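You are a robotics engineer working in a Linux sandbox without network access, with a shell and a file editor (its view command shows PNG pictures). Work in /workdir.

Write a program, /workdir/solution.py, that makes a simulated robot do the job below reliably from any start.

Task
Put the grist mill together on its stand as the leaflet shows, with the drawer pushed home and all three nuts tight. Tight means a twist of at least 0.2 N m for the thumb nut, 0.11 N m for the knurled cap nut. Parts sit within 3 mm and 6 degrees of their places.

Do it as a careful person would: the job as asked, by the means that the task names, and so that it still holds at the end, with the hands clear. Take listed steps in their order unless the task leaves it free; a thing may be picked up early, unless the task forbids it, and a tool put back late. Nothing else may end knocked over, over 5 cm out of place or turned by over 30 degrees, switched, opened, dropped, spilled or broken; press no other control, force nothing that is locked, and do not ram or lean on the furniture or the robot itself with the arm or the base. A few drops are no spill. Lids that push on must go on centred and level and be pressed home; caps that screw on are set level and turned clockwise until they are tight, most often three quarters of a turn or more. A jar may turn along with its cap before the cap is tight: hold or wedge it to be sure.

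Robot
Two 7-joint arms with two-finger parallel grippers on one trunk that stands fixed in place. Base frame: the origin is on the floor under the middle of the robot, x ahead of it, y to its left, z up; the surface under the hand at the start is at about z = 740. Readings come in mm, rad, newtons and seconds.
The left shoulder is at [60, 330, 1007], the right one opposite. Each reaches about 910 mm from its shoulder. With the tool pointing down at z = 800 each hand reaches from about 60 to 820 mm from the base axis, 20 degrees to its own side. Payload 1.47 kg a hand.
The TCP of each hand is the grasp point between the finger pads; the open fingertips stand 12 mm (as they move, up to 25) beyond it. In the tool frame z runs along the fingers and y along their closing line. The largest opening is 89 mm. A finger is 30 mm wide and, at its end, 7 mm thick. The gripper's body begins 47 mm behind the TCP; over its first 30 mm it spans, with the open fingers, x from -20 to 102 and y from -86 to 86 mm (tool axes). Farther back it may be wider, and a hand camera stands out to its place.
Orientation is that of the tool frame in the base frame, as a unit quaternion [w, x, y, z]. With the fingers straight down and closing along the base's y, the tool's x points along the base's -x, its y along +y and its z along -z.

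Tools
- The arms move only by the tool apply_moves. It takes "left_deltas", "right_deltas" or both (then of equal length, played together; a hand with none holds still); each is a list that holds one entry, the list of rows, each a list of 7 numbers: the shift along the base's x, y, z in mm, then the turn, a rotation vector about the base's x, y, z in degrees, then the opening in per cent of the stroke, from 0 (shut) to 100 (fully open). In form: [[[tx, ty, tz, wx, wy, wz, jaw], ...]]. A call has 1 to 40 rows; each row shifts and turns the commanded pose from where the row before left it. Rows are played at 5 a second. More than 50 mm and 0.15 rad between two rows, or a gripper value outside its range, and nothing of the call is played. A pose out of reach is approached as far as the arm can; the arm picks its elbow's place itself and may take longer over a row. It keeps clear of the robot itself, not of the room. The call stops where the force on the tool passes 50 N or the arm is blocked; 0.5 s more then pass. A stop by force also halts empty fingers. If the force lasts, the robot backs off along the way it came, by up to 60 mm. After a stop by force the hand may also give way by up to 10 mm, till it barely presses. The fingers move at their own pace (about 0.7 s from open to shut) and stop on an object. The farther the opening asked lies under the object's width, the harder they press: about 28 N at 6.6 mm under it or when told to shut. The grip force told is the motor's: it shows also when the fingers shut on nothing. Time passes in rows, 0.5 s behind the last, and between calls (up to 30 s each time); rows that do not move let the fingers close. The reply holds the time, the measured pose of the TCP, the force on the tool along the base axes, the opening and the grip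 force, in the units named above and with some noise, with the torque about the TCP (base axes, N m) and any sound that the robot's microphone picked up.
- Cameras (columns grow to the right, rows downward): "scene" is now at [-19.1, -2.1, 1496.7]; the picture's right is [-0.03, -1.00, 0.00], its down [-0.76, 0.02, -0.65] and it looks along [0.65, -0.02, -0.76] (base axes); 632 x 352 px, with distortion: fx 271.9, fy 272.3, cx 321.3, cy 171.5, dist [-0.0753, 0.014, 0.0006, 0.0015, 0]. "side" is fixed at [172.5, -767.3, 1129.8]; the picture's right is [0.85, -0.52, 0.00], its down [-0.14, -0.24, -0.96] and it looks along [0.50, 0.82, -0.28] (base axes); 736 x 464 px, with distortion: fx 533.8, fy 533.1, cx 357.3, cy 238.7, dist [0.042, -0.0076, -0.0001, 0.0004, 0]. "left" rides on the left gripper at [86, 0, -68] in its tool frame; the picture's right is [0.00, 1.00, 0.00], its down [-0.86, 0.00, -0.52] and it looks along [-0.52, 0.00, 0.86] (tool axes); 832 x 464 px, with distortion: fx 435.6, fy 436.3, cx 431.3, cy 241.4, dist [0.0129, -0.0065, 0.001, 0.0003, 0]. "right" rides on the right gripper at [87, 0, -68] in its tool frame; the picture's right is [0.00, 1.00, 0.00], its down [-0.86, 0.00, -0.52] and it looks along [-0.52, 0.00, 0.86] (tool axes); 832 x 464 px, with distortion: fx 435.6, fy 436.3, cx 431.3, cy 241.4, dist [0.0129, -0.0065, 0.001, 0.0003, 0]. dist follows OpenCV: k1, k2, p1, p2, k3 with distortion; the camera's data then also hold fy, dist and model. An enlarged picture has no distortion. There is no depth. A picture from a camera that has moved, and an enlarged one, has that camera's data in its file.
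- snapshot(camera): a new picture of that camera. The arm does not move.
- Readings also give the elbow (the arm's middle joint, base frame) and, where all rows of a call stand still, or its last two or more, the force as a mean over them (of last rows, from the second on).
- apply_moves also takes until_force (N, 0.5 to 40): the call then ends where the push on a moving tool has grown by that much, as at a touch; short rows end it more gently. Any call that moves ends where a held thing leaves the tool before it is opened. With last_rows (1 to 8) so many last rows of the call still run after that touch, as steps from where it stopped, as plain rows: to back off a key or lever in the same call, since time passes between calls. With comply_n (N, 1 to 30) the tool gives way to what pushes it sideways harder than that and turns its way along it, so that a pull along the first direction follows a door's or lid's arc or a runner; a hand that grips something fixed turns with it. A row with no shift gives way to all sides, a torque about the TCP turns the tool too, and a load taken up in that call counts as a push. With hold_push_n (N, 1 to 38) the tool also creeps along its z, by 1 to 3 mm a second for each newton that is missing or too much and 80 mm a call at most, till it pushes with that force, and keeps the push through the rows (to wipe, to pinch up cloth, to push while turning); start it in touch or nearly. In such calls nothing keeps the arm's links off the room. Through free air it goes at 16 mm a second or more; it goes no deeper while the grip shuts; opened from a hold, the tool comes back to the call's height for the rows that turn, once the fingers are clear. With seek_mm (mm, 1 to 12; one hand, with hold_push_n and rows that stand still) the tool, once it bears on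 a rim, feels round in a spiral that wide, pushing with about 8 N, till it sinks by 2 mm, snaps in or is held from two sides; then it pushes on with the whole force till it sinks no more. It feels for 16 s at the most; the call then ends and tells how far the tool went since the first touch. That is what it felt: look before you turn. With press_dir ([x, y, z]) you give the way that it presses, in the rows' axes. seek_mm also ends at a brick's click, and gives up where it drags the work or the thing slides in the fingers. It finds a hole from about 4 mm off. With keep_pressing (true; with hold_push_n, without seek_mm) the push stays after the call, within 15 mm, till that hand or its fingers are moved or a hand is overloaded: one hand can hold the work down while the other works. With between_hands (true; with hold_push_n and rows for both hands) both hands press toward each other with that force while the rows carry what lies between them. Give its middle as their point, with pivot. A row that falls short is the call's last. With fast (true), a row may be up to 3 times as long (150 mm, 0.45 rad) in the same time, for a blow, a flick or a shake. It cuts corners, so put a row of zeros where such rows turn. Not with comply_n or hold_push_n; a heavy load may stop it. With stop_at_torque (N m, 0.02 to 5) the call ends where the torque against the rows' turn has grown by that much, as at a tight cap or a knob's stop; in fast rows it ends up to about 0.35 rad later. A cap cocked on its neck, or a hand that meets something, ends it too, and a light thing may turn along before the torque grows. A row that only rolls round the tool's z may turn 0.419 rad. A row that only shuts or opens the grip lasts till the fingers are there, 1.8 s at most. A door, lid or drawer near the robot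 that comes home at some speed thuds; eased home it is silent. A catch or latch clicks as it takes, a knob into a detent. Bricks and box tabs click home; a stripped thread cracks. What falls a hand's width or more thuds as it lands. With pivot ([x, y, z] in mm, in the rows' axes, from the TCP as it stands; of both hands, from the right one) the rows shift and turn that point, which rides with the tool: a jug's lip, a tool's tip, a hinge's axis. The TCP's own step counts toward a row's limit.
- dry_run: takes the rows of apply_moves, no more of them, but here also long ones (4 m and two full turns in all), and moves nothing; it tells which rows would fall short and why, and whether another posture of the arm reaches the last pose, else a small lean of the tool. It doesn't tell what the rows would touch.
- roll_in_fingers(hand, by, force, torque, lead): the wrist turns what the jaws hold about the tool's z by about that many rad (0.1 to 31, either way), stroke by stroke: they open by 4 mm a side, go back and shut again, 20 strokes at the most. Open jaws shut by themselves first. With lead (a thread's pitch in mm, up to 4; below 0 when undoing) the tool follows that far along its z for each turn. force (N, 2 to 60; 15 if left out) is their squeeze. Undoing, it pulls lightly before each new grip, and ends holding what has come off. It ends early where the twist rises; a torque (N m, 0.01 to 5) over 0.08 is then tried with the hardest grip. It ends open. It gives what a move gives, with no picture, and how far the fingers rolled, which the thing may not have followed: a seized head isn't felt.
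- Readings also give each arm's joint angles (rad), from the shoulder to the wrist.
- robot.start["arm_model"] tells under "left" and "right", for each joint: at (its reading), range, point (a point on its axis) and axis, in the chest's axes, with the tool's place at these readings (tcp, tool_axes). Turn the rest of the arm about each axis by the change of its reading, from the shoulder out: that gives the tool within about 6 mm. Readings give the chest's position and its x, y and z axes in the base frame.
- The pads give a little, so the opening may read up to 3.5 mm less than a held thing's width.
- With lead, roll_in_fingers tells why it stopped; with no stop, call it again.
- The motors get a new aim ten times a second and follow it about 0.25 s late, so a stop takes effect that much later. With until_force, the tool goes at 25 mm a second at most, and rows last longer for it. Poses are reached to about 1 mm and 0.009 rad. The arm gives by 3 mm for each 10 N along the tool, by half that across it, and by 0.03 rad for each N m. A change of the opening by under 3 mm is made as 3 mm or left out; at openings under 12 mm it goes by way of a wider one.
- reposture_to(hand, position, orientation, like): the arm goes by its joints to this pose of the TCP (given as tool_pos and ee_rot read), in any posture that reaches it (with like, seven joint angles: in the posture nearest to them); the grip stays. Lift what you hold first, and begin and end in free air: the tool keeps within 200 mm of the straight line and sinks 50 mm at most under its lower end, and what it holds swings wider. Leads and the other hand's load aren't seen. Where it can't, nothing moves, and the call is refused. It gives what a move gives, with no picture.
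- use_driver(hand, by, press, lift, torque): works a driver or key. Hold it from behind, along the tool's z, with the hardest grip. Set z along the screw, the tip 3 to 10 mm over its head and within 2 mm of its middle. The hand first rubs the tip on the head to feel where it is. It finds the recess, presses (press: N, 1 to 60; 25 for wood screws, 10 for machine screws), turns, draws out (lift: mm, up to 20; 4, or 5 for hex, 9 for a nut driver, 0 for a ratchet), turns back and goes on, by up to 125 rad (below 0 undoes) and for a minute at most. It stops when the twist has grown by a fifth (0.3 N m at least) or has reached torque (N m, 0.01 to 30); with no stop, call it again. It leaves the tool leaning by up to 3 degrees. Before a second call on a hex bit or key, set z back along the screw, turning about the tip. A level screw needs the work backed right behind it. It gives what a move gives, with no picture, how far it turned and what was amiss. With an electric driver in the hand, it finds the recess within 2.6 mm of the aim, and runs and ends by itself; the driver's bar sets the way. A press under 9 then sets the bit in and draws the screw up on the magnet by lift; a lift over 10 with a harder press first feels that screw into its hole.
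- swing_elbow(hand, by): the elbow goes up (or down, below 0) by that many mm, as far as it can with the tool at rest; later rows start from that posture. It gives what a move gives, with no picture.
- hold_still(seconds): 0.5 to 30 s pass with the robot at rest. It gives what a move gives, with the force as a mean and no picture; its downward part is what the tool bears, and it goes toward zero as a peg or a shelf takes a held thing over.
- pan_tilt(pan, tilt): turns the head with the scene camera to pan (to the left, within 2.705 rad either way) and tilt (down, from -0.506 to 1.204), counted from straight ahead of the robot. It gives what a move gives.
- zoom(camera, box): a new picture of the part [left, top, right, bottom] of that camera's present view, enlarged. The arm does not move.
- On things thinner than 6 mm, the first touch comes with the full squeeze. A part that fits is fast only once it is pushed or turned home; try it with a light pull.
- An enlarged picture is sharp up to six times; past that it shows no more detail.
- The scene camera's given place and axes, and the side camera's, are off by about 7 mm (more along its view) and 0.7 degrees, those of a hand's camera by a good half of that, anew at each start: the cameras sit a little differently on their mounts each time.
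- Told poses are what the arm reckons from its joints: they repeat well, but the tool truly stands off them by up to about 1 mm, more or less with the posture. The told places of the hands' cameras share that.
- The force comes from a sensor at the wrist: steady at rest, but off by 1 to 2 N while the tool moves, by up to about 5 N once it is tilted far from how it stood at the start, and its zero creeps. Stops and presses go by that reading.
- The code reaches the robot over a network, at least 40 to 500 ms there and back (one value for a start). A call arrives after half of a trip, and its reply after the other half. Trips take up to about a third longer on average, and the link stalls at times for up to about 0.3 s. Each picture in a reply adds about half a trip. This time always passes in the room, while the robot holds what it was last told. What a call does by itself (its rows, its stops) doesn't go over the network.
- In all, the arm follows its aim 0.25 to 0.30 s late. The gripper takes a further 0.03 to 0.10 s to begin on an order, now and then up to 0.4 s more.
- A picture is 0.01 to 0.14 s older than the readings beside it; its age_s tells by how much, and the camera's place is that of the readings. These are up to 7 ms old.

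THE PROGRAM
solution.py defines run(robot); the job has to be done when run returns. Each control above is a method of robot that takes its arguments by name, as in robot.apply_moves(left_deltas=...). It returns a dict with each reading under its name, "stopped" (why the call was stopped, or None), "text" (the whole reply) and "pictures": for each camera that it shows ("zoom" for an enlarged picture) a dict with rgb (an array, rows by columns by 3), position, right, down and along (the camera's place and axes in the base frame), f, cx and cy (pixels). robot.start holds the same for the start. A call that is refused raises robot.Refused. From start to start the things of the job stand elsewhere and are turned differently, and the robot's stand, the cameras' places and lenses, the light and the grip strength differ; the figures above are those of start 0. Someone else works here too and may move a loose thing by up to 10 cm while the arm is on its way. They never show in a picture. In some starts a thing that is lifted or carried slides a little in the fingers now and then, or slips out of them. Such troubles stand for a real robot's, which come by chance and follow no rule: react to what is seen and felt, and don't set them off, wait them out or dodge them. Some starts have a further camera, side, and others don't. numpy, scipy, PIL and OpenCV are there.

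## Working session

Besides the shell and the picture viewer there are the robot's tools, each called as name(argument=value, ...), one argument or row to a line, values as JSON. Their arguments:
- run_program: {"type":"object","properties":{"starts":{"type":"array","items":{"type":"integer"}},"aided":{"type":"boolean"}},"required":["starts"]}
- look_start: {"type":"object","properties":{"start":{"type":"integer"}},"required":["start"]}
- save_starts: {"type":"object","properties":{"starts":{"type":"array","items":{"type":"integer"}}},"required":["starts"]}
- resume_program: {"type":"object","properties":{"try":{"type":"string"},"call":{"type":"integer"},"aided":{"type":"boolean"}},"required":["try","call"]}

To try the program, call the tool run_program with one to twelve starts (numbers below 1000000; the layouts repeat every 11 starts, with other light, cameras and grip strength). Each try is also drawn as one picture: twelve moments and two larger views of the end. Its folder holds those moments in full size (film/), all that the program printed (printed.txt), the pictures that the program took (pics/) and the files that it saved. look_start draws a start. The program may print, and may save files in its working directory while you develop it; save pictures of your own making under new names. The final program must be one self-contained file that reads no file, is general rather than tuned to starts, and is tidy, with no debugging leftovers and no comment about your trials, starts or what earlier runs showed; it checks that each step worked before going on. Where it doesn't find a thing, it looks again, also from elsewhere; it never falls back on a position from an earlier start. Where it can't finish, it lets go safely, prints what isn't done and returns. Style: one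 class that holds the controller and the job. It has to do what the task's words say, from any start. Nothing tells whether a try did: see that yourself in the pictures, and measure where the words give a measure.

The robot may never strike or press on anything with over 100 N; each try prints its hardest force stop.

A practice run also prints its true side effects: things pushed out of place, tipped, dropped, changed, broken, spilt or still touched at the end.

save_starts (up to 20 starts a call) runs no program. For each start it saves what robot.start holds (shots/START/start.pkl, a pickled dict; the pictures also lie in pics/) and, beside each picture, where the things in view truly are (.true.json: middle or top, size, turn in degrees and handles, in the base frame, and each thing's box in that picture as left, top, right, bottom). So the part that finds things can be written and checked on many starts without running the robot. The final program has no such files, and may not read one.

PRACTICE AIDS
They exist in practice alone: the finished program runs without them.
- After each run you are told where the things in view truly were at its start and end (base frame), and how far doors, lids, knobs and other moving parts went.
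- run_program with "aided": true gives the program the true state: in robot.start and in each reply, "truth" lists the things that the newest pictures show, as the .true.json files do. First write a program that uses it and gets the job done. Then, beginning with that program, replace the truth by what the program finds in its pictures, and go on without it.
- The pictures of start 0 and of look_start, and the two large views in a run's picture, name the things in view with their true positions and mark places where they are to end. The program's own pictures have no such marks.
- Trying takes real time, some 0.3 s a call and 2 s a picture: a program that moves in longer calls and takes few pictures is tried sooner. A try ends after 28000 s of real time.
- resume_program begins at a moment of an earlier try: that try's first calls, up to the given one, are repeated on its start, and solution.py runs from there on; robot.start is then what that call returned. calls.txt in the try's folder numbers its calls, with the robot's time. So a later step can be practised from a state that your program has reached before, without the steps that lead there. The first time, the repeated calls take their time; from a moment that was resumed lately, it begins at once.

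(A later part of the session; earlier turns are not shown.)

```bash
cd /workdir; sed -n 1,480p src/h_job.py
```

```text
    def pending(self):
        return [step for step in LEAFLET if step.name not in self.fitted]

    def missing(self):
        """The kinds of the parts that aren't fitted and whose places aren't known."""
        kinds = [step.kind for step in self.pending()]
        for part in self.loose:
            kinds.remove(part.kind)
        return kinds

    def plausible(self, fit):
        """Whether a fit is well borne out, and lies in the next seat or else clear of all other things."""
        points = carry(fit.pose, fit.kind.hull)
        if fit.score < 0.55 or sum(len(match.points) for match in fit.matches) < 0.5 * len(fit.kind.edges):
            return False
        return (self.in_seat(self.pending()[0], fit)
                or points[:, 2].min() > TABLE - 3 and distance(self.solids(self.parts()), points).min() > -4.5)

    def examine(self, point):
        """Look closely for the missing parts near a point on which they might lie."""
        radius = max(extent(kind, np.eye(4))[1] for kind in self.missing())
        views = self.look_round(point + [0, 0, 15], 1.3 * radius + 30)
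        for view in views:
            view.screens += self.solids(self.parts())
        while views and self.missing():
            fits = [fit for kind in dict.fromkeys(self.missing()) for fit in pin_down(views, kind, point) if self.plausible(fit)]
            if not fits:
                return
            found = max(fits, key=lambda fit: fit.evidence)
            self.loose.append(Record(kind=found.kind, pose=found.pose))
            for view in views:
                view.screens += solids_of([found])

    def hunt(self, views):
        """Examine what the views show besides the known things, and the next seat, till no part is missing."""
        radius, count = min(extent(kind, np.eye(4))[1] for kind in self.missing()), 4 + len(self.missing())
        for view in views:
            view.screens += solids_of(self.parts()) + moved(self.stand, STAND_POSTS + [tube(0, 2, 26)]) + moved(self.rack.pose, RACK_POSTS)
        places = [leftovers(views, self.stand, (-50, 50, -78, 78), radius, 2),
                  leftovers(views, self.rack.pose @ shift(z=8), (-86, 86, -24, 78), radius, 2)]
        for view in views:
            view.screens += self.solids([])
        places.append(leftovers(views, shift(z=-STAND_HEIGHT) @ self.stand, (-405, 395, -600, WALL - 10), radius, count))
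        places = [place for _, place in sorted(itertools.chain(*places), key=lambda pair: -pair[0])]
        for point in places[:1] + [(self.stand @ self.pending()[0].seat)[:3, 3]] + places[1:]:
            if self.missing():
                self.examine(point)

    def survey(self, offset=0):
        """Look over the whole table, and find the parts that are still to be fitted."""
        views = []
        for hand, side in SIDES.items():
            self.set_jaws(hand, FULL_OPENING)
            views += [self.look_down(hand, x + offset, self.stand[1, 3] + side * y) for x, y in SURVEY]
        views = [view for view in views if view]
        for view in views:
            view.screens += moved(self.stand, FURNITURE)
        masked = [Record(**{**vars(view), "screens": view.screens + moved(self.stand, STAND.solids) + solids_of(self.fitted.values())})
                  for view in views]
        if self.rack:
            self.loose = [part for part in self.loose if still_there(masked, part)]
        else:
            self.rack = find_rack(masked)
            self.fixtures = solids_of([self.rack])
            self.loose = find_parts(masked, self.rack, self.missing())
        self.ready = {}
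        if self.missing():
            self.hunt(views)

    def inspect(self, hand, part, reach=7):
        """Fit a part that should lie at about its pose, in an enlarged picture."""
        middle, radius = extent(part.kind, part.pose)
        view, period = self.look(hand, middle, radius + reach + 3), part.kind.period if standing(part.pose) else 360
        view.screens += self.solids(self.parts(part))
        return locate(view, part, reach, (0, -4, 4) if period == 360 else wrap(np.arange(0, period, 6), period) if period else (0,))

    def check_load(self, hand, view):
        """Find how the held part sits in the fingers now."""
        load = self.held[hand]
        pose, frame = view.tool @ load.in_hand, view.tool.copy()
        frame[:3, 3] = (pose @ load.grip.frame)[:3, 3]
        still = refine([view], load.kind, pose, [0.15, 0.3, 0.15, 0.3, 0.3, 0.5], frame)
        slid = refine([view], load.kind, pose, [3, 0.3, 3, 0.3, 5, 0.5], frame, (4, 2.5, 1.5, 1, 0.6, 0.4))
        found = slid if slid.score > still.score + 0.1 else still
        if found.score < 0.55:
            starts = [shift(z=-down) @ frame @ spin([0, angle, 0]) @ inverse(frame) @ pose
                      for down in range(0, 46, 3) for angle in range(-30, 31, 6)]
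            found = max([found] + [refine([view], load.kind, start, [3, 0.3, 3, 0.3, 5, 0.5], frame, (2.5, 1.5, 1, 0.6, 0.4))
                                   for start in search([view], load.kind, starts, 3)[:4]], key=lambda fit: fit.score)
        if found.score < 0.42:
            raise Trouble("the part has shifted in the fingers")
        load.in_hand = clamped(inverse(view.tool) @ found.pose, load.grip)

    def take_aim(self, hand, goal):
        """The goal on the stand as it lies in the same picture as the held part."""
        view, load = self.look(hand), self.held[hand]
        view.screens += solids_of(self.fitted.values())
        self.check_load(hand, view)
        if tilt_of(view.tool @ load.in_hand) > 10:
            raise Trouble("the part has tipped in the fingers")
        view.screens += moved(view.tool @ load.in_hand, load.kind.solids)
        stand = refine([view], STAND, self.stand, [1, 1, 0, 0, 0, 0.1])
        return stand.pose @ inverse(self.stand) @ goal if stand.score > 0.4 else goal

    # ------------------------------------------------------------ handling

    def take_stance(self, stance, width, alone=True):
        """Bring a stance's hand to its posture with the jaws so wide, and return the hand."""
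        if np.isinf(stance.cost):
            raise Trouble("no hand gets there")
        if alone:
            self.take_turn(stance.hand)
        self.set_jaws(stance.hand, width)
        self.travel(stance.hand, stance.joints)
        return stance.hand

    def reach_in(self, hand, pose):
        if self.move(hand, pose, until_force=6):
            raise Trouble("something is in the way of the fingers")

    def approach(self, planner):
        """Hover over a part and look at it closely, planning anew until it lies as the plan takes it to."""
        for _ in range(4):
            plan = planner()
            if np.isinf(plan.cost):
                raise Trouble("there is no way to carry the part")
            hand, part = self.take_stance(plan, opening_for(plan.grip.width)), plan.part
            part.pose = part.pose @ plan.turn
            seen = self.inspect(hand, part)
            if seen.score < 0.45:
                self.loose.remove(part)
                raise Trouble("the part isn't where it was")
            change, part.pose = inverse(part.pose) @ seen.pose, seen.pose
            if np.linalg.norm(change[:3, 3]) < 3 and np.linalg.norm(rotation_between(np.eye(4), change)) < 4:
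                return plan
        raise Trouble("the part doesn't stay in its place")

    def fetch(self, planner):
        """Pick up a part by the planner's plan, and return that plan."""
        plan = self.approach(planner)
        hand, part, grip = plan.hand, plan.part, plan.grip
        entry = part.pose @ plan.hold @ shift(z=-plan.entry)
        self.move(hand, shift(z=plan.hover - 10) @ entry)
        self.reach_in(hand, entry)
        if plan.entry:
            self.reach_in(hand, part.pose @ plan.hold)
        self.set_jaws(hand, 0)
        self.loose.remove(part)
        if not max(1.5, grip.width - 4 if standing(part.pose) else 0) < self.opening(hand) < grip.width + 2.5:
            raise Trouble("the fingers have missed the part")
        view = self.look(hand)
        gripped = locate(view, part, 3, (0,)) if standing(part.pose) else locate(view, part, 6, range(-48, 49, 6))
        in_hand = inverse(view.tool) @ gripped.pose if gripped.score > SEEN else inverse(plan.hold)
        self.held[hand] = Record(kind=part.kind, in_hand=clamped(in_hand, grip), grip=grip)
        if self.rise(hand, plan.hover, until_force=12):
            self.held[hand] = None
            raise Trouble("the part is caught")
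        return plan

    def bring(self, hand, pose, **options):
        """Move the held part straight to a pose."""
        return self.move(hand, pose @ inverse(self.held[hand].in_hand), **options)

    def load_pose(self, hand):
        return self.tool(hand) @ self.held[hand].in_hand

    def let_go(self, hand, height):
        width, self.held[hand] = self.held[hand].grip.width, None
        self.set_jaws(hand, width + 6)
        self.rise(hand, 12, until_force=8)
        self.set_jaws(hand, width + 14)
        self.rise(hand, height - 12, until_force=8)

    def back_off(self, hand):
        """Go straight back to where the hand last stood in free air."""
        if not self.held[hand]:
            self.set_jaws(hand, max(self.jaws[hand], self.opening(hand) + 8))
        if np.linalg.norm((self.havens[hand] - self.tool(hand))[:3, 3]) > 5:
            self.move(hand, self.havens[hand], until_force=15)

    def free_spots(self, part):
        """Places near a part where it can stand with room round it, each with a cost."""
        room = self.room(self.parts(part), moved(self.stand, [DRAWER_LANE]))
        gaps = cv2.distanceTransform((room.maps[0] == 0).astype(np.uint8), cv2.DIST_L2, 3).ravel()
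        middle, radius = extent(part.kind, np.eye(4))
        spots = np.array([(x, y) for x in range(360, 601, 20) for y in range(-440, int(room.wall) - 180, 20)])
        costs = np.hypot(*(spots - part.pose[:2, 3]).T) + 12 * np.maximum(radius + 55 - gaps[map_cells(spots)], 0)
        for _ in range(8):
            spot, cost = spots[costs.argmin()], costs.min() / 100
            for yaw in range(0, part.kind.period if part.kind.period > 60 else 1, 90):
                yield Record(kind=part.kind, pose=upright(*spot, TABLE, yaw_of(part.pose) + yaw) @ shift(*-middle[:2]), cost=cost)
            costs[np.hypot(*(spots - spot).T) < 90] = np.inf

    def put_down(self, hand, spots=()):
        """Set the held part down at one of some spots, or else at any free one, as nearly upright as the hand can."""
        load, room = self.held[hand], self.room(self.parts())
        points = hand_points(opening_for(load.grip.width), load.grip.width)
        with contextlib.suppress(Trouble):
            self.check_load(hand, self.look(hand))
        hold, anywhere = inverse(load.in_hand), list(self.free_spots(Record(kind=load.kind, pose=self.load_pose(hand))))
        spots = [*spots, *(Record(pose=spot.pose, cost=spot.cost + 15 * bool(spots)) for spot in anywhere)]
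        costs, goals = map(np.array, zip(*placings(load.kind, hold, points, spots) or [(np.inf, np.eye(4))]))
        stance = self.best_stance([hand], room, goals @ hold, points, HOVER, costs)
        if np.isinf(stance.cost):
            raise Trouble("there is no place to put the part down")
        goal = goals[stance.index]
        self.travel(hand, stance.joints)
        self.bring(hand, shift(z=-3) @ goal, until_force=5)
        self.let_go(hand, HOVER)
        if standing(goal):
            self.loose.append(Record(kind=load.kind, pose=lying(load.kind, goal, TABLE)))
        else:
            self.examine(np.r_[extent(load.kind, goal)[0][:2], TABLE])

    def plan_step(self, step, candidates, around):
        """The best plan to bring one of some candidates to a step's seat, with other parts around."""
        if step.kind is DRAWER:
            goal, lift = self.stand @ step.seat @ shift(-48), HOVER
        else:
            goal, lift = shift(z=step.stop) @ self.seat_for(step), step.free + 15 - step.stop
        goals = [(0, goal @ one) for one in symmetries(step.kind) if one[2, 2] > 0]
        plans = [self.plan(self.room([other for other in around if other is not part]), part,
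                           [grip for grip in grips_offered(part) if grip.fits and (standing(part.pose) or part.kind in LANKY)],
                           lambda *_: goals, lift) for part in candidates if part.kind is step.kind]
        return min(plans, key=lambda plan: plan.cost, default=Record(cost=np.inf, part=None))

    def plan_move(self, part, spots):
        """The best plan to set a part down at one of some spots; askew grips serve where a lying part offers no square one."""
        for skews in [(0,)] + [(-66, -44, -22, 22, 44, 66, 90)] * (not standing(part.pose)):
            plan = self.plan(self.room(self.parts(part)), part, grips_offered(part, skews),
                             lambda hold, points: placings(part.kind, hold, points, spots), HOVER)
            if np.isfinite(plan.cost):
                break
        return plan

    def move_aside(self, part, spots):
        """Carry a part to the best of some spots; returns whether there was a way to."""
        spots, planner = list(spots), functools.lru_cache(maxsize=1)(lambda _: self.plan_move(part, spots))
        if not spots or np.isinf(planner(part.pose.tobytes()).cost):
            return False
        self.put_down(self.fetch(lambda: planner(part.pose.tobytes())).hand, spots)
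        return True

    def in_lane(self, part):
        """Whether a part lies where the drawer has yet to pass."""
        return ("drawer" not in self.fitted and part.kind is not DRAWER
                and distance(moved(self.stand, [DRAWER_LANE]), carry(part.pose, part.kind.hull)).min() < 0)

    def make_way(self):
        """Move a part that lies badly, blocks the drawer, or will be hard to reach once the mill has grown; returns whether it did."""
        built, waiting = list(self.fitted.values()), list(self.loose)
        for step in self.pending():
            part = self.ready.get(step)
            if part not in waiting:
                around = built + [part for part in waiting if not self.in_lane(part)]
                plan = self.plan_step(step, waiting, around)
                part, around = plan.part, [other for other in around if other is not plan.part]
                cost = np.inf if part and self.in_lane(part) else plan.cost
                if cost < EASY:
                    self.ready[step] = part
                elif part and self.move_aside(part, itertools.islice(
                        (spot for spot in self.free_spots(part) if self.plan_step(step, [spot], around).cost < cost - 4), 6)):
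                    return True
                elif part and np.isinf(cost) and step is self.pending()[0]:
                    neighbours = [other for other in self.loose if other is not part and depth_into(other, part) > -50]
                    if any(self.move_aside(other, self.free_spots(other)) for other in neighbours):
                        return True
            waiting = [other for other in waiting if other is not part]
            built.append(Record(kind=step.kind, pose=self.stand @ step.seat))
        return False

    def fetch_for(self, step):
        for _ in range(10):
            if not self.make_way():
                break
        if not any(part.kind is step.kind for part in self.loose):
            raise Trouble("the part isn't found")
        return self.fetch(lambda: self.plan_step(step, self.loose, self.parts()))

    # ------------------------------------------------------------ the drawer

    def slide_in(self, step):
        plan = self.fetch_for(step)
        hand, seat = plan.hand, self.stand @ step.seat
        above = seat @ shift(-104, 0, step.free) @ inverse(self.held[hand].in_hand)
        self.travel(hand, solve(self.arms[hand], above[None], [plan.put])[0][0])
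        aim = self.take_aim(hand, seat)
        self.bring(hand, aim @ shift(-104, 0, step.free - 5))
        if self.bring(hand, aim @ shift(-104, 0, 2), until_force=6):
            raise Trouble("something lies before the drawer's slot")
        for aside in (0, 1.3, -1.3, 2.6, -2.6):
            self.bring(hand, aim @ shift(-102, aside, 2), until_force=8)
            self.bring(hand, aim @ shift(-48, aside, 2), until_force=8)
            depth = (inverse(aim) @ self.load_pose(hand))[0, 3]
            if depth > -65:
                self.fitted[step.name] = Record(kind=DRAWER, pose=seat @ shift(depth))
                return self.let_go(hand, 50)
        self.bring(hand, aim @ shift(-104, 0, 2), until_force=8)
        raise Trouble("the drawer doesn't enter its slot")

    def push_home(self, step):
        """Push the drawer in by its knob with shut fingers."""
        seat, drawer = self.stand @ step.seat, self.fitted[step.name]
        touch, out = seat @ shift(-82, 0, 14 + fingertip(0)), (inverse(seat) @ drawer.pose)[0, 3]
        tools = np.array([touch @ hand_down(yaw) for yaw in (0, 180)])
        stance = self.best_stance(SIDES, self.room(self.parts()), shift(min(out - 10, -58)) @ tools, hand_points(0, 0), HOVER)
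        hand = self.take_stance(stance, 0)
        self.reach_in(hand, stance.tool)
        for force, stride in ((15, 5), (35, 3)):
            self.move(hand, shift(30) @ tools[stance.index], stride=stride, until_force=force)
            beyond = carry(inverse(touch), self.tool(hand)[:3, 3])[0]
            if beyond > -1:
                break
        self.move(hand, shift(min(beyond, 0) - 15) @ tools[stance.index])
        self.rise(hand, HOVER + 10)
        drawer.pose = seat @ shift(min(beyond, 0))
        if not -1 < beyond < 5:
            raise Trouble("the drawer doesn't go home")

    # ------------------------------------------------------------ parts that go on from above

    def seat_for(self, step):
        """A part's seat; the rotor's parts take the turn that its hexagons have, with the crank toward the free hand."""
        seat, rotor = self.stand @ step.seat, [part for part in self.fitted.values() if part.kind in ROTOR]
        if step.kind is CRANK:
            seat = seat @ turn(self.parking_yaw() - yaw_of(step.seat))
        if rotor and step.kind in ROTOR:
            seat = seat @ turn(wrap(yaw_of(rotor[-1].pose) - yaw_of(self.stand), 60))
        return seat

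    def lower(self, hand, step, seat):
        """Lower the held part to its seat, feeling for the hole and for the hexagon where it sticks."""
        def height():
            return self.load_pose(hand)[2, 3] - seat[2, 3] - step.stop

        self.bring(hand, shift(z=step.free + 8) @ seat)
        for x, y, twist in np.diff(PROBES.get(step.kind, np.zeros((3, 3))), axis=0, prepend=0):
            if x or y or twist:
                self.rise(hand, 2.5)
                self.bring(hand, self.aims[hand] @ self.held[hand].in_hand @ upright(x, y, 0, twist))
            self.rise(hand, -height() - step.press, stride=5, until_force=4 if step.kind is CRANK else 7)
            if height() > 1.5 and step.kind is not CRANK:
                self.play(hand, [np.zeros(6)] * 3, hold_push_n=8, seek_mm=3, press_dir=[0, 0, -1])
                self.aims[hand] = self.tool(hand)
                self.feel_load(hand, None)
            if height() < 1.5:
                return
        raise Trouble("the part doesn't go down to its seat")

    def drop_in(self, step):
        plan = self.fetch_for(step)
        hand, seat = plan.hand, shift(z=-step.stop) @ plan.goal
        self.travel(hand, plan.put)
        self.lower(hand, step, self.take_aim(hand, seat))
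        seat = rolled_as(seat, self.load_pose(hand)) if step.kind in ROTOR else plan.goal if step.pitch else seat
        part = self.fitted[step.name] = Record(kind=step.kind, pose=seat)
        self.let_go(hand, max(30, step.free + 5 - step.stop))
        seen = self.inspect(hand, part, 3)
        if seen.score < SEEN or np.linalg.norm((seen.pose - part.pose)[:3, 3]) > 4.5:
            del self.fitted[step.name]
            raise Trouble("the part isn't seen in its seat")
        if step.kind in ROTOR:
            part.pose = part.pose @ turn(yaw_of(inverse(part.pose) @ seen.pose))

    # ------------------------------------------------------------ the nuts

    def over_nut(self, step, hand):
        """A stance over a nut. Its tool pose has the fingertips on the knurled rim, as upright as the arm's reach allows."""
        grip, room = step.kind.grips[0], self.room(self.parts(self.fitted[step.name]))
        seats = self.stand @ step.seat @ symmetries(step.kind) @ shift(z=3.5)
        stance = self.best_stance([hand], room, seats @ grip_pose(grip, -8), hand_points(opening_for(grip.width), grip.width), 40)
        if np.isfinite(stance.cost):
            leans = np.arange(0, 3, 0.4)
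            tools = np.array([seats[stance.index] @ grip_pose(grip, -lean) for lean in leans])
            joints, reached = solve(self.arms[hand], tools, [stance.joints] * len(tools))
            costs = np.where(reached, 1.5 * leans + 20 * np.maximum(0.7 - joints[:, 3], 0) - joints[:, 3], np.inf)
            stance.hover, stance.tool = shift(z=40) @ stance.tool, tools[costs.argmin()]
            stance.cost += costs.min()
        return stance

    def screw_down(self, step, hands, alone=True):
        nut = self.fitted[step.name]
        stance = min((self.over_nut(step, hand) for hand in hands), key=lambda stance: stance.cost)
        hand = self.take_stance(stance, opening_for(step.kind.grips[0].width), alone)
        for _ in range(7):
            self.reach_in(hand, rolled_as(stance.tool, self.aims[hand]))
            stopped = self.call("roll_in_fingers", hand=hand, by=14, force=15, torque=step.torque, lead=step.pitch)["stopped"]
            self.aims[hand], self.jaws[hand] = self.tool(hand), self.opening(hand)
            self.havens[hand] = rolled_as(stance.hover, self.aims[hand])
            if stopped and "rose to the torque" in stopped:
                break
        else:
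            raise Trouble("the nut doesn't get tight")
        self.back_off(hand)
        nut.pose = self.stand @ step.seat
        seen = self.inspect(hand, nut, 6)
        if seen.score < SEEN or np.linalg.norm((seen.pose - nut.pose)[:3, 3]) > 3.5:
            raise Trouble("the nut isn't down on its seat")

    def free_hand(self):
        """The hand that is farther from the stand, and holds the crank while the other turns the cap."""
        return "right" if self.stand[1, 3] > 0 else "left"

    def parking_yaw(self):
        return 150 * SIDES[self.free_hand()]

    def find_crank(self, hand):
        """The crank's turn on the stand, from a picture from above."""
        crank = self.fitted["crank"]
        for yaw in (180, 90, 270):
            if self.face([hand], [viewpoint(crank.pose[:3, 3], yaw + more, -31, 230) for more in (0, 30, -30)]):
                view = self.look(hand, crank.pose[:3, 3], 100)
                view.screens += self.solids(self.parts(crank))
                start = search([view], CRANK, [crank.pose @ turn(angle) for angle in range(0, 360, 3)], 2)[0]
                seen = refine([view], CRANK, start, [1, 1, 0, 0, 4, 3])
                if seen.score > 0.4:
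                    crank.pose = crank.pose @ turn(yaw_of(inverse(crank.pose) @ seen.pose))
                    return yaw_of(inverse(self.stand) @ crank.pose)
        raise Trouble("the crank isn't seen")

    def turn_crank(self, yaw, tolerance):
        """Turn the rotor by the cap nut, clockwise but for small corrections, till the crank points along yaw."""
        hand = OTHER[self.free_hand()]
        for _ in range(6):
            angle = wrap(yaw - self.find_crank(hand))
            if abs(angle) < tolerance:
                return
            angle, stance, arm = max(wrap(angle + 160) - 160, -200), self.over_nut(LEAFLET[-1], hand), self.arms[hand]
            if np.isfinite(stance.cost):
                stance.joints[6] = math.radians(angle / 2) * (arm.axes[6] @ arm.tool[:3, 2])
            self.take_stance(stance, opening_for(CAP.grips[0].width))
            self.reach_in(hand, rolled_as(stance.tool, self.aims[hand]))
            self.set_jaws(hand, 0)
            for _ in range(2):
                self.move(hand, self.aims[hand] @ turn(-angle / 2), stop_at_torque=0.15)
            self.havens[hand] = rolled_as(stance.hover, self.aims[hand])
            self.back_off(hand)
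        raise Trouble("the crank doesn't come to its place")

    def cage_knob(self, hand):
        """Put level fingers loosely round the crank's knob, so that the rotor can't turn."""
        crank = self.fitted["crank"]
        tools = np.array([crank.pose @ shift(70, 0, 27) @ hand_down(yaw, lean) @ shift(z=-86)
                          for lean in (-85, -80) for yaw in (0, 15, -15, 30, -30)])
        stance = self.best_stance([hand], self.room(self.parts(crank)), tools, hand_points(60, 26), 0)
        self.take_stance(stance, 60)
        self.reach_in(hand, stance.tool @ shift(z=70))
        self.set_jaws(hand, 26)

    def tighten_cap(self, step):
        holder = self.free_hand()
        self.turn_crank(self.parking_yaw(), 35)
        self.cage_knob(holder)
        self.screw_down(step, [OTHER[holder]], alone=False)
        self.set_jaws(holder, 60)
        self.back_off(holder)

    # ------------------------------------------------------------ the job

    def in_seat(self, step, part):
        """Whether a part lies in a step's seat, or so near that the step's last push or turns bring it there."""
        way = block(-85 * (step.kind is DRAWER), 0, 0, 0, 0, step.stop if step.pitch else 0)
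        return part.kind is step.kind and any(
            distance([way], pose[:3, 3]) < 2.5 and tilt_of(pose) < 8 and (step.kind in ROTOR or abs(yaw_of(pose)) < 8)
            for pose in inverse(self.stand @ step.seat) @ part.pose @ symmetries(part.kind))

    def fit(self, step):
        """Put a step's part in, unless it is there already, and push or screw it home."""
        for part in [part for part in self.loose if self.in_seat(step, part)][:1]:
            self.loose.remove(part)
            self.fitted[step.name] = part
        try:
            if step.name not in self.fitted:
                (self.slide_in if step.kind is DRAWER else self.drop_in)(step)
            if step.kind is DRAWER:
                self.push_home(step)
            elif step.kind is CAP:
                self.tighten_cap(step)
            elif step.kind is NUT:
```

```bash
cd /workdir; sed -n 480,540p src/h_job.py; cat src/g_mill.py; cat src/z_run.py
```

```text
            elif step.kind is NUT:
                self.screw_down(step, SIDES)
        except Trouble:
            if step.name in self.fitted:
                self.loose.append(self.fitted.pop(step.name))
            raise

    def take_stock(self):
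        """Survey the table, from other places too while a part is missing."""
        for offset in (0, 30, -30):
            self.survey(offset)
            if not self.missing():
                return

    def empty_hands(self):
        for hand in SIDES:
            self.back_off(hand)
        for hand in SIDES:
            if self.held[hand]:
                self.put_down(hand)

    def persist(self, name, action):
        """Carry out an action; after trouble get the hands clear, see afresh where everything is, and try again."""
        for attempt in range(ATTEMPTS):
            try:
                if attempt:
                    self.empty_hands()
                if attempt and self.rack:
                    self.take_stock()
                self.rest_at(self.rests)
                return action()
            except Trouble as trouble:
                print(f"{name}: {trouble}")
        raise Trouble(f"{name}: giving up")

    def actions(self):
        """The job's actions in their order, each with its name."""
        return [("find the stand", self.find_stand), ("gauge the cameras", self.calibrate), ("find the parts", self.take_stock),
                *((f"fit the {step.name}", functools.partial(self.fit, step)) for step in LEAFLET),
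                ("turn the crank to its place", lambda: self.turn_crank(CRANK_YAW, 2))]

    def withdraw(self):
        """Leave both hands empty and out of the way."""
        for action in (self.empty_hands, *(functools.partial(self.park, hand) for hand in SIDES)):
            with contextlib.suppress(Trouble, self.robot.Refused):
                action()

    def assemble(self):
        pending = self.actions()
        try:
            while pending:
                self.persist(*pending[0])
                pending.pop(0)
        except (Trouble, self.robot.Refused) as trouble:
            print(trouble)
        self.withdraw()
        print("Not done: " + ", ".join(name for name, _ in pending) + "." if pending else "The mill is put together.")


# ---------------------------------------------------------------- the robot and the job

LEANS = (0, -10, 10, -20, 20, -30, 30, -37, -42, 35, -48, 39, -55, 43, -60, -64)
ATTEMPTS = 6
EASY = 12
STAND_VIEWS = ((90, -31, 330), (135, 0, 155), (180, -31, 260), (225, 0, 155), (270, -15, 300), (315, 0, 155), (20, 10, 170))
SURVEY = ((400, 100), (400, 300), (570, 200), (750, 300), (750, 100))
# The offsets (x, y, turn) at which a part is tried that sticks on a hexagon.
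PROBES = {kind: [(0, 0, angle) for angle in (0, 0, 5, -5, 10, -10, 15, -15)] for kind in (CONE, WORM)}
PROBES[CRANK] = [(x, y, angle) for x, y in ((0, 0), (0.7, 0), (-0.7, 0), (0, 0.7), (0, -0.7))
                 for angle in (0, 7, -7, 15, -15, 23, -23, 30)]
TALLEST = 150
SURROUNDINGS = [block(*sides, -STAND_HEIGHT, TALLEST - STAND_HEIGHT) for s in BOTH
                for sides in ((s * 130, s * 500, -700, 700), (-500, 500, s * 135, s * 700))]


class Mill:
    def __init__(self, robot):
        self.robot = robot
        self.readings = robot.start
        self.arms = {hand: arm_from(robot.start["arm_model"][hand], robot.start) for hand in SIDES}
        self.rest_at({hand: self.joints(hand) for hand in SIDES})
        self.lenses = {hand: Record(size=np.array(picture["rgb"].shape[1::-1]), f=picture["f"],
                                    centre=np.array([picture["cx"], picture["cy"]]))
                       for hand, picture in robot.start["pictures"].items() if hand in SIDES}
        self.mounts = {hand: np.eye(4) for hand in SIDES}
        self.offsets = {hand: np.zeros(3) for hand in SIDES}
        self.aims = {hand: self.tool(hand) for hand in SIDES}
        self.havens = dict(self.aims)
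        self.jaws = {hand: FULL_OPENING for hand in SIDES}
        self.held = {hand: None for hand in SIDES}
        # Till the stand shows where the side wall is, the wall is taken to be right beside the left elbow.
        self.stand = upright(650, robot.start["left_elbow"][1] + 135 - WALL, TABLE + STAND_HEIGHT)
        self.fixtures = [layer(TALLEST)]
        self.rack = None
        self.loose = []
        self.fitted = {}
        self.ready = {}

    # ------------------------------------------------------------ readings and motion

    def call(self, control, **arguments):
        reply = getattr(self.robot, control)(**arguments)
        if "left_tool_pos" in reply:
            self.readings = reply
        return reply

    def tool(self, hand):
        w, x, y, z = self.readings[hand + "_ee_rot"]
        pose = shift(*(self.readings[hand + "_tool_pos"] + self.offsets[hand]))
        pose[:3, :3] = Rotation.from_quat([x, y, z, w]).as_matrix()
        return pose

    def joints(self, hand):
        return np.array(self.readings[hand + "_joint angles"], float)

    def opening(self, hand):
        return self.readings[hand + "_gripper_width"]

    def force(self, hand):
        return np.array(self.readings[hand + "_ft_force"], float)

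    def play(self, hand, rows, **options):
        """Play rows of shifts and turns with the jaws as last set; returns why the call stopped, if it did."""
        jaw = 100 * self.jaws[hand] / FULL_OPENING
        rows = [[*map(float, row), jaw] for row in rows]
        return self.call("apply_moves", **{hand + "_deltas": [rows]}, **options)["stopped"]

    def move(self, hand, target, stride=20.0, **options):
        """Go straight to a pose; returns why the hand stopped short of it, if it did."""
        start = self.aims[hand]
        way = np.r_[target[:3, 3] - start[:3, 3], rotation_between(start, target)]
        count = min(40, math.ceil(max(np.linalg.norm(way[:3]) / stride, np.linalg.norm(way[3:]) / 7, 1)))
        stopped = self.play(hand, [way / count] * count, **options)
        tool = self.tool(hand)
        if not stopped:
            self.aims[hand] = target
        elif "on the row's line" in stopped and np.linalg.norm(way[:3]) > 1:
            part = way * ((tool[:3, 3] - start[:3, 3]) @ way[:3]) / (way[:3] @ way[:3])
            self.aims[hand] = shift(*(start[:3, 3] + part[:3])) @ spin(part[3:]) @ shift(*-start[:3, 3]) @ start
        else:
            self.aims[hand] = tool
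        self.feel_load(hand, stopped)
        return stopped

    def feel_load(self, hand, stopped):
        """Make sure that what the hand should hold is still between its fingers."""
        if self.held[hand] and stopped and "leave" in stopped:
            self.call("hold_still", seconds=1.0)
        if self.held[hand] and self.opening(hand) < 1.5:
            self.held[hand] = None
            raise Trouble("the part slipped out of the fingers")

    def rise(self, hand, height, **options):
        return self.move(hand, shift(z=height) @ self.aims[hand], **options)

    def set_jaws(self, hand, width):
        self.jaws[hand] = float(np.clip(width, 0, FULL_OPENING))
        self.play(hand, [np.zeros(6)])

    def parts(self, without=None):
        return [part for part in self.loose + list(self.fitted.values()) if part is not without]

    def solids(self, parts):
        return moved(self.stand, STAND.solids + FURNITURE) + self.fixtures + solids_of(parts)

    def room(self, parts, more=()):
        return terrain(self.solids(parts) + list(more), self.stand[1, 3] + WALL)

    def route(self, hand, goal):
        """Postures by way of which the arm gets to the goal with the most room for the least travel."""
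        arm, start, load = self.arms[hand], self.joints(hand), self.held[hand]
        room = self.room(self.parts(), [layer(30)])
        points = hand_points(*[min(FULL_OPENING, round(self.opening(hand)))] * 2)
        if load:
            points = np.vstack([points, np.insert(skin(moved(load.in_hand, load.kind.solids), 8), 3, 1, 1)])

        def cost(a, b, leaving=False):
            ends = forward(arm, [a, b])[0]
            length = np.linalg.norm(ends[0, :3, 3] - ends[1, :3, 3]) + 90 * np.abs(a - b).max()
            path = np.linspace(a, b, int(length / 18) + 3)[1:None if b is not goal else -1]
            gaps = np.minimum(hand_clearance(room, forward(arm, path)[0], points), arm_clearance(room, arm, path))
            if leaving:
                gaps[np.logical_and.accumulate(gaps < 2)] = 2
            return 100 + length + np.interp(gaps, (-1, *MARGINS), (1e5, 1e4, 900, 400, 150, 50, 10, 0)).sum()

        def lifted(joints):
            tool = forward(arm, joints)[0][0]
            inward = (arm.points[0] - tool[:3, 3]) * [1, 1, 0]
            poses = np.array([shift(*(share * inward)) @ shift(z=up) @ tool for share, up in (
                (0, 50), (0, 120), (0, 200), (0.15, 40), (0.15, 150), (0.3, 240))])
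            found, reached = solve(arm, poses, [joints] * len(poses))
            return list(found[reached & (np.abs(found[:, 6]) < 3)])

        direct = cost(start, goal)
        if direct < 1000:
            return [goal]
        firsts = [(0, [])] + [(cost(start, via, True), [via]) for via in lifted(start)]
        lasts = [(0, [])] + [(cost(via, goal), [via]) for via in lifted(goal)]
        total, vias = min(((a + b + cost((first or [start])[0], (last or [goal])[0]), first + last)
                           for a, first in firsts for b, last in lasts), key=lambda way: way[0])
        for offset in np.random.default_rng(0).normal(0, 0.3, (150, 7)) if total > 5e3 else ():
            way = [start, *vias, goal]
            legs = [cost(a, b, a is start) for a, b in zip(way, way[1:])]
            worst = int(np.argmax(legs))
            via = np.clip((way[worst] + way[worst + 1]) / 2 + offset, *arm.limits.T)
            gain = legs[worst] - cost(way[worst], via, worst == 0) - cost(via, way[worst + 1])
            if gain > legs[worst] / 2:
                vias, total = vias[:worst] + [via] + vias[worst:], sum(legs) - gain
            if total < 5e3:
                break
        if total > 3e4:
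            raise Trouble("there is no clear way for the arm")
        return vias + [goal]

    def reposture(self, hand, joints, splits=2):
        tool = forward(self.arms[hand], joints)[0][0]
        x, y, z, w = Rotation.from_matrix(tool[:3, :3]).as_quat().tolist()
        try:
            stopped = self.call("reposture_to", hand=hand, position=(tool[:3, 3] - self.offsets[hand]).tolist(),
                                orientation=[w, x, y, z], like=joints.tolist())["stopped"]
        except self.robot.Refused as refusal:
            if not splits:
                raise Trouble(f"the arm can't go there ({refusal})") from refusal
            self.reposture(hand, (self.joints(hand) + joints) / 2, splits - 1)
            return self.reposture(hand, joints, splits - 1)
        self.aims[hand] = self.tool(hand) if stopped else tool
        self.havens[hand] = shift(z=20 * bool(stopped)) @ self.aims[hand]
        self.feel_load(hand, stopped)
        if stopped:
            raise Trouble(stopped)

    def travel(self, hand, goal):
        arm = self.arms[hand]
        try:
            for joints in self.route(hand, goal):
                self.reposture(hand, joints)
        except Trouble as trouble:
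            if isinstance(trouble.__cause__, self.robot.Refused):
                arm.keep_out += moved(shift(*forward(arm, goal)[1][0, 5]), [block(-1, 1, -1, 1, -1, 1)])
            raise

    def rest_at(self, rests):
        """Set the postures in which the arms wait; each arm keeps clear of the other's, and of the trunk."""
        self.rests = rests
        for hand, other in OTHER.items():
            self.arms[hand].keep_out = TRUNK + arm_solids(self.arms[other], rests[other])

    def park(self, hand):
        if np.abs(self.joints(hand) - self.rests[hand]).max() > 0.3:
            self.travel(hand, self.rests[hand])

    def take_turn(self, hand):
        """Send the other arm out of the way."""
        self.park(OTHER[hand])

    # ------------------------------------------------------------ planning

    def best_stance(self, hands, room, tools, points, lift, extra=0):
        """Of some hands and tool poses, those with the most room and the easiest reach from that far above."""
        best = Record(cost=np.inf)
        for hand in hands:
            costs, joints = stances(room, self.arms[hand], tools, points, lift)
            index = (costs + extra).argmin()
            if costs[index] < best.cost:
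                best = Record(cost=costs[index], hand=hand, index=index, tool=tools[index], joints=joints[index])
        return best

    def plan(self, room, part, offered, goals_for, lift):
        """The best hand and grip to carry a part to one of the goals that a hold allows, which it enters from that far above."""
        kind, turns, best = part.kind, symmetries(part.kind), Record(cost=np.inf, part=part)
        hover, entry = lift_for(room, part), 0 if standing(part.pose) else 20
        for lean, width in itertools.product(LEANS, dict.fromkeys(grip.width for grip in offered)):
            base = abs(lean) / 12 + (lean > 0)
            holds = [(grip, grip_pose(grip, lean)) for grip in offered if grip.width == width and base < best.cost]
            holds = [(grip, hold) for grip, hold in holds if can_pinch(kind, grip, hold, entry)]
            points = hand_points(opening_for(width), width)
            swept = np.vstack([points, points - [0, 0, entry, 0]]) if entry else points
            for hand in SIDES if holds else ():
                pick_costs, picks = stances(room, self.arms[hand], np.array([part.pose @ turns @ hold for _, hold in holds]), swept, hover)
                costs = base + pick_costs.min(1) + [2 * (not grip.fits) for grip, _ in holds]
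                ways = [(costs[k] + extra, k, goal) for k in np.flatnonzero(costs < best.cost)
                        for extra, goal in goals_for(holds[k][1], points) if costs[k] + extra < best.cost]
                if not ways:
                    continue
                put_costs, puts = stances(room, self.arms[hand], np.array([goal @ holds[k][1] for _, k, goal in ways]), points, lift)
                totals = put_costs + [way[0] for way in ways]
                if totals.min() < best.cost:
                    _, k, goal = ways[totals.argmin()]
                    (grip, hold), pick = holds[k], pick_costs[k].argmin()
                    best = Record(cost=totals.min(), hand=hand, part=part, grip=grip, hold=hold, lean=lean, hover=hover, entry=entry,
                                  joints=picks[k, pick], turn=turns[pick], put=puts[totals.argmin()], goal=goal)
        return best

    # ------------------------------------------------------------ looking

    def look(self, hand, point=None, radius=None):
        """A picture from a hand's camera, enlarged round a point if one is given."""
        self.call("hold_still", seconds=0.5)
        if point is None:
            picture = self.call("snapshot", camera=hand)["pictures"][hand]
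        else:
            lens = self.lenses[hand]
            *across, depth = carry(inverse(self.tool(hand) @ CAMERA_IN_TOOL @ self.mounts[hand]), point)
            half = lens.size * np.clip(lens.f * radius / depth / lens.size[1], 1 / 12, 0.498)
            middle = np.clip(lens.centre + lens.f * np.array(across) / depth, half, lens.size - half)
            box = np.r_[middle - half, middle + half].astype(int).tolist()
            picture = self.call("zoom", camera=hand, box=box)["pictures"]["zoom"]
        view, gap = view_of(picture), self.opening(hand)
        view.tool = view.camera @ inverse(CAMERA_IN_TOOL)
        view.tool[:3, 3] = self.tool(hand)[:3, 3]
        view.camera = view.tool @ CAMERA_IN_TOOL @ self.mounts[hand]
        view.screens = moved(view.tool, [block(-16, 16, s * (gap / 2 - 0.5), s * (gap / 2 + 14), -50,
                                               fingertip(gap) + 1) for s in BOTH])
        return view

    def face(self, hands, tools):
        """Bring a camera to the easiest of some viewpoints; returns its hand, or None if none gets there."""
        points = hand_points(*[min(FULL_OPENING, round(max(map(self.opening, hands))))] * 2)
        stance = self.best_stance(hands, self.room(self.parts()), np.array(tools), points, 0)
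        if np.isfinite(stance.cost):
            self.take_turn(stance.hand)
            self.travel(stance.hand, stance.joints)
            return stance.hand

    def look_down(self, hand, x, y):
        """A picture from high over a place on the table, or None if the arm can't get there."""
        if self.face([hand], [viewpoint([x, y, TABLE], 180, -31, reach) for reach in (430, 390)]):
            return self.look(hand)

    def look_round(self, point, radius):
        """Enlarged pictures of a place from high above it on three sides."""
        near = "left" if point[1] > self.stand[1, 3] else "right"
        views = []
        for slants in ([(0, -25), (0, -40)], *[[(s * 22, -back) for back in (-10, 5, 20, 32)] for s in BOTH]):
            tools = [shift(*point) @ spin([*slant, 0]) @ viewpoint(np.zeros(3), 180, -31, reach)
                     for slant in slants for reach in (360, 420)]
            hand = self.face([near], tools) or self.face([OTHER[near]], tools)
            if hand:
                views.append(self.look(hand, point, radius))
        return views

    def find_stand(self):
        for hand, x, y in (("right", 630, -130), ("right", 560, -220), ("right", 720, -180), ("left", 630, 130), ("left", 700, 60)):
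            views = [view for view in [self.look_down(hand, x, y)] if view]
            poses = sightings(ground_plan(views), STAND, shift(z=STAND_HEIGHT), range(-30, 31, 3), 3) if views else []
            for found in (confirm(views, STAND, pose) for pose in poses):
                if found.score > 0.42:
                    self.stand = found.pose
                    self.fixtures = moved(self.stand, SURROUNDINGS)
                    self.rest_at({hand: postures(self.arms[hand], shift(300, side * 360, 1100) @ hand_down(180, -20))[0][0]
                                  for hand, side in SIDES.items()})
                    return
        raise Trouble("the stand isn't found")

    def calibrate(self):
        """Find how each camera sits on its hand, and where the stand is, from views of the stand from all sides."""
        sights = []
        for index, hand in enumerate(SIDES):
            self.set_jaws(hand, 0)
            for yaw, lean, reach in STAND_VIEWS:
                middle = carry(self.stand, [0, 0, 20])
                if self.face([hand], [viewpoint(middle, SIDES[hand] * (yaw + more), lean, reach) for more in (0, 20, -20, 40, -40)]):
                    view = self.look(hand, middle, 125)
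                    start = search([view], STAND, [self.stand], 14)[0]
                    found = refine([view], STAND, start, [5, 5, 8, 1, 1, 2], reaches=(5, 3, 2, 1.2, 0.7, 0.5))
                    if found.score > 0.45:
                        sights.append((index, found.matches[0]))
        if min(sum(index == sight[0] for sight in sights) for index in (0, 1)) < 3:
            raise Trouble("the stand isn't seen well enough")

        def stand(values):
            return self.stand @ upright(values[0], values[1], 0, values[2])

        def residuals(values):
            hands = values[3:].reshape(2, 9)
            return np.concatenate([misfit(match, stand(values), shift(*hands[k, 6:]) @ match.view.camera @ nudge(hands[k, :6]))
                                   for k, match in sights])

        values, weights = np.zeros(21), np.concatenate([match.weights for _, match in sights]) / 10
        for scale in (10, 1.5, 0.5):
            values = least_squares(residuals, values, weights, scale, [20, 20, 5] + 2 * [4, 4, 8, 0.5, 0.5, 0.5, 1, 1, 1.5])
        self.stand = stand(values)
        for hand, found in zip(SIDES, values[3:].reshape(2, 9)):
            self.mounts[hand], self.offsets[hand] = nudge(found[:6]), found[6:]
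            self.aims[hand] = shift(*found[6:]) @ self.aims[hand]


def run(robot):
    Mill(robot).assemble()
```

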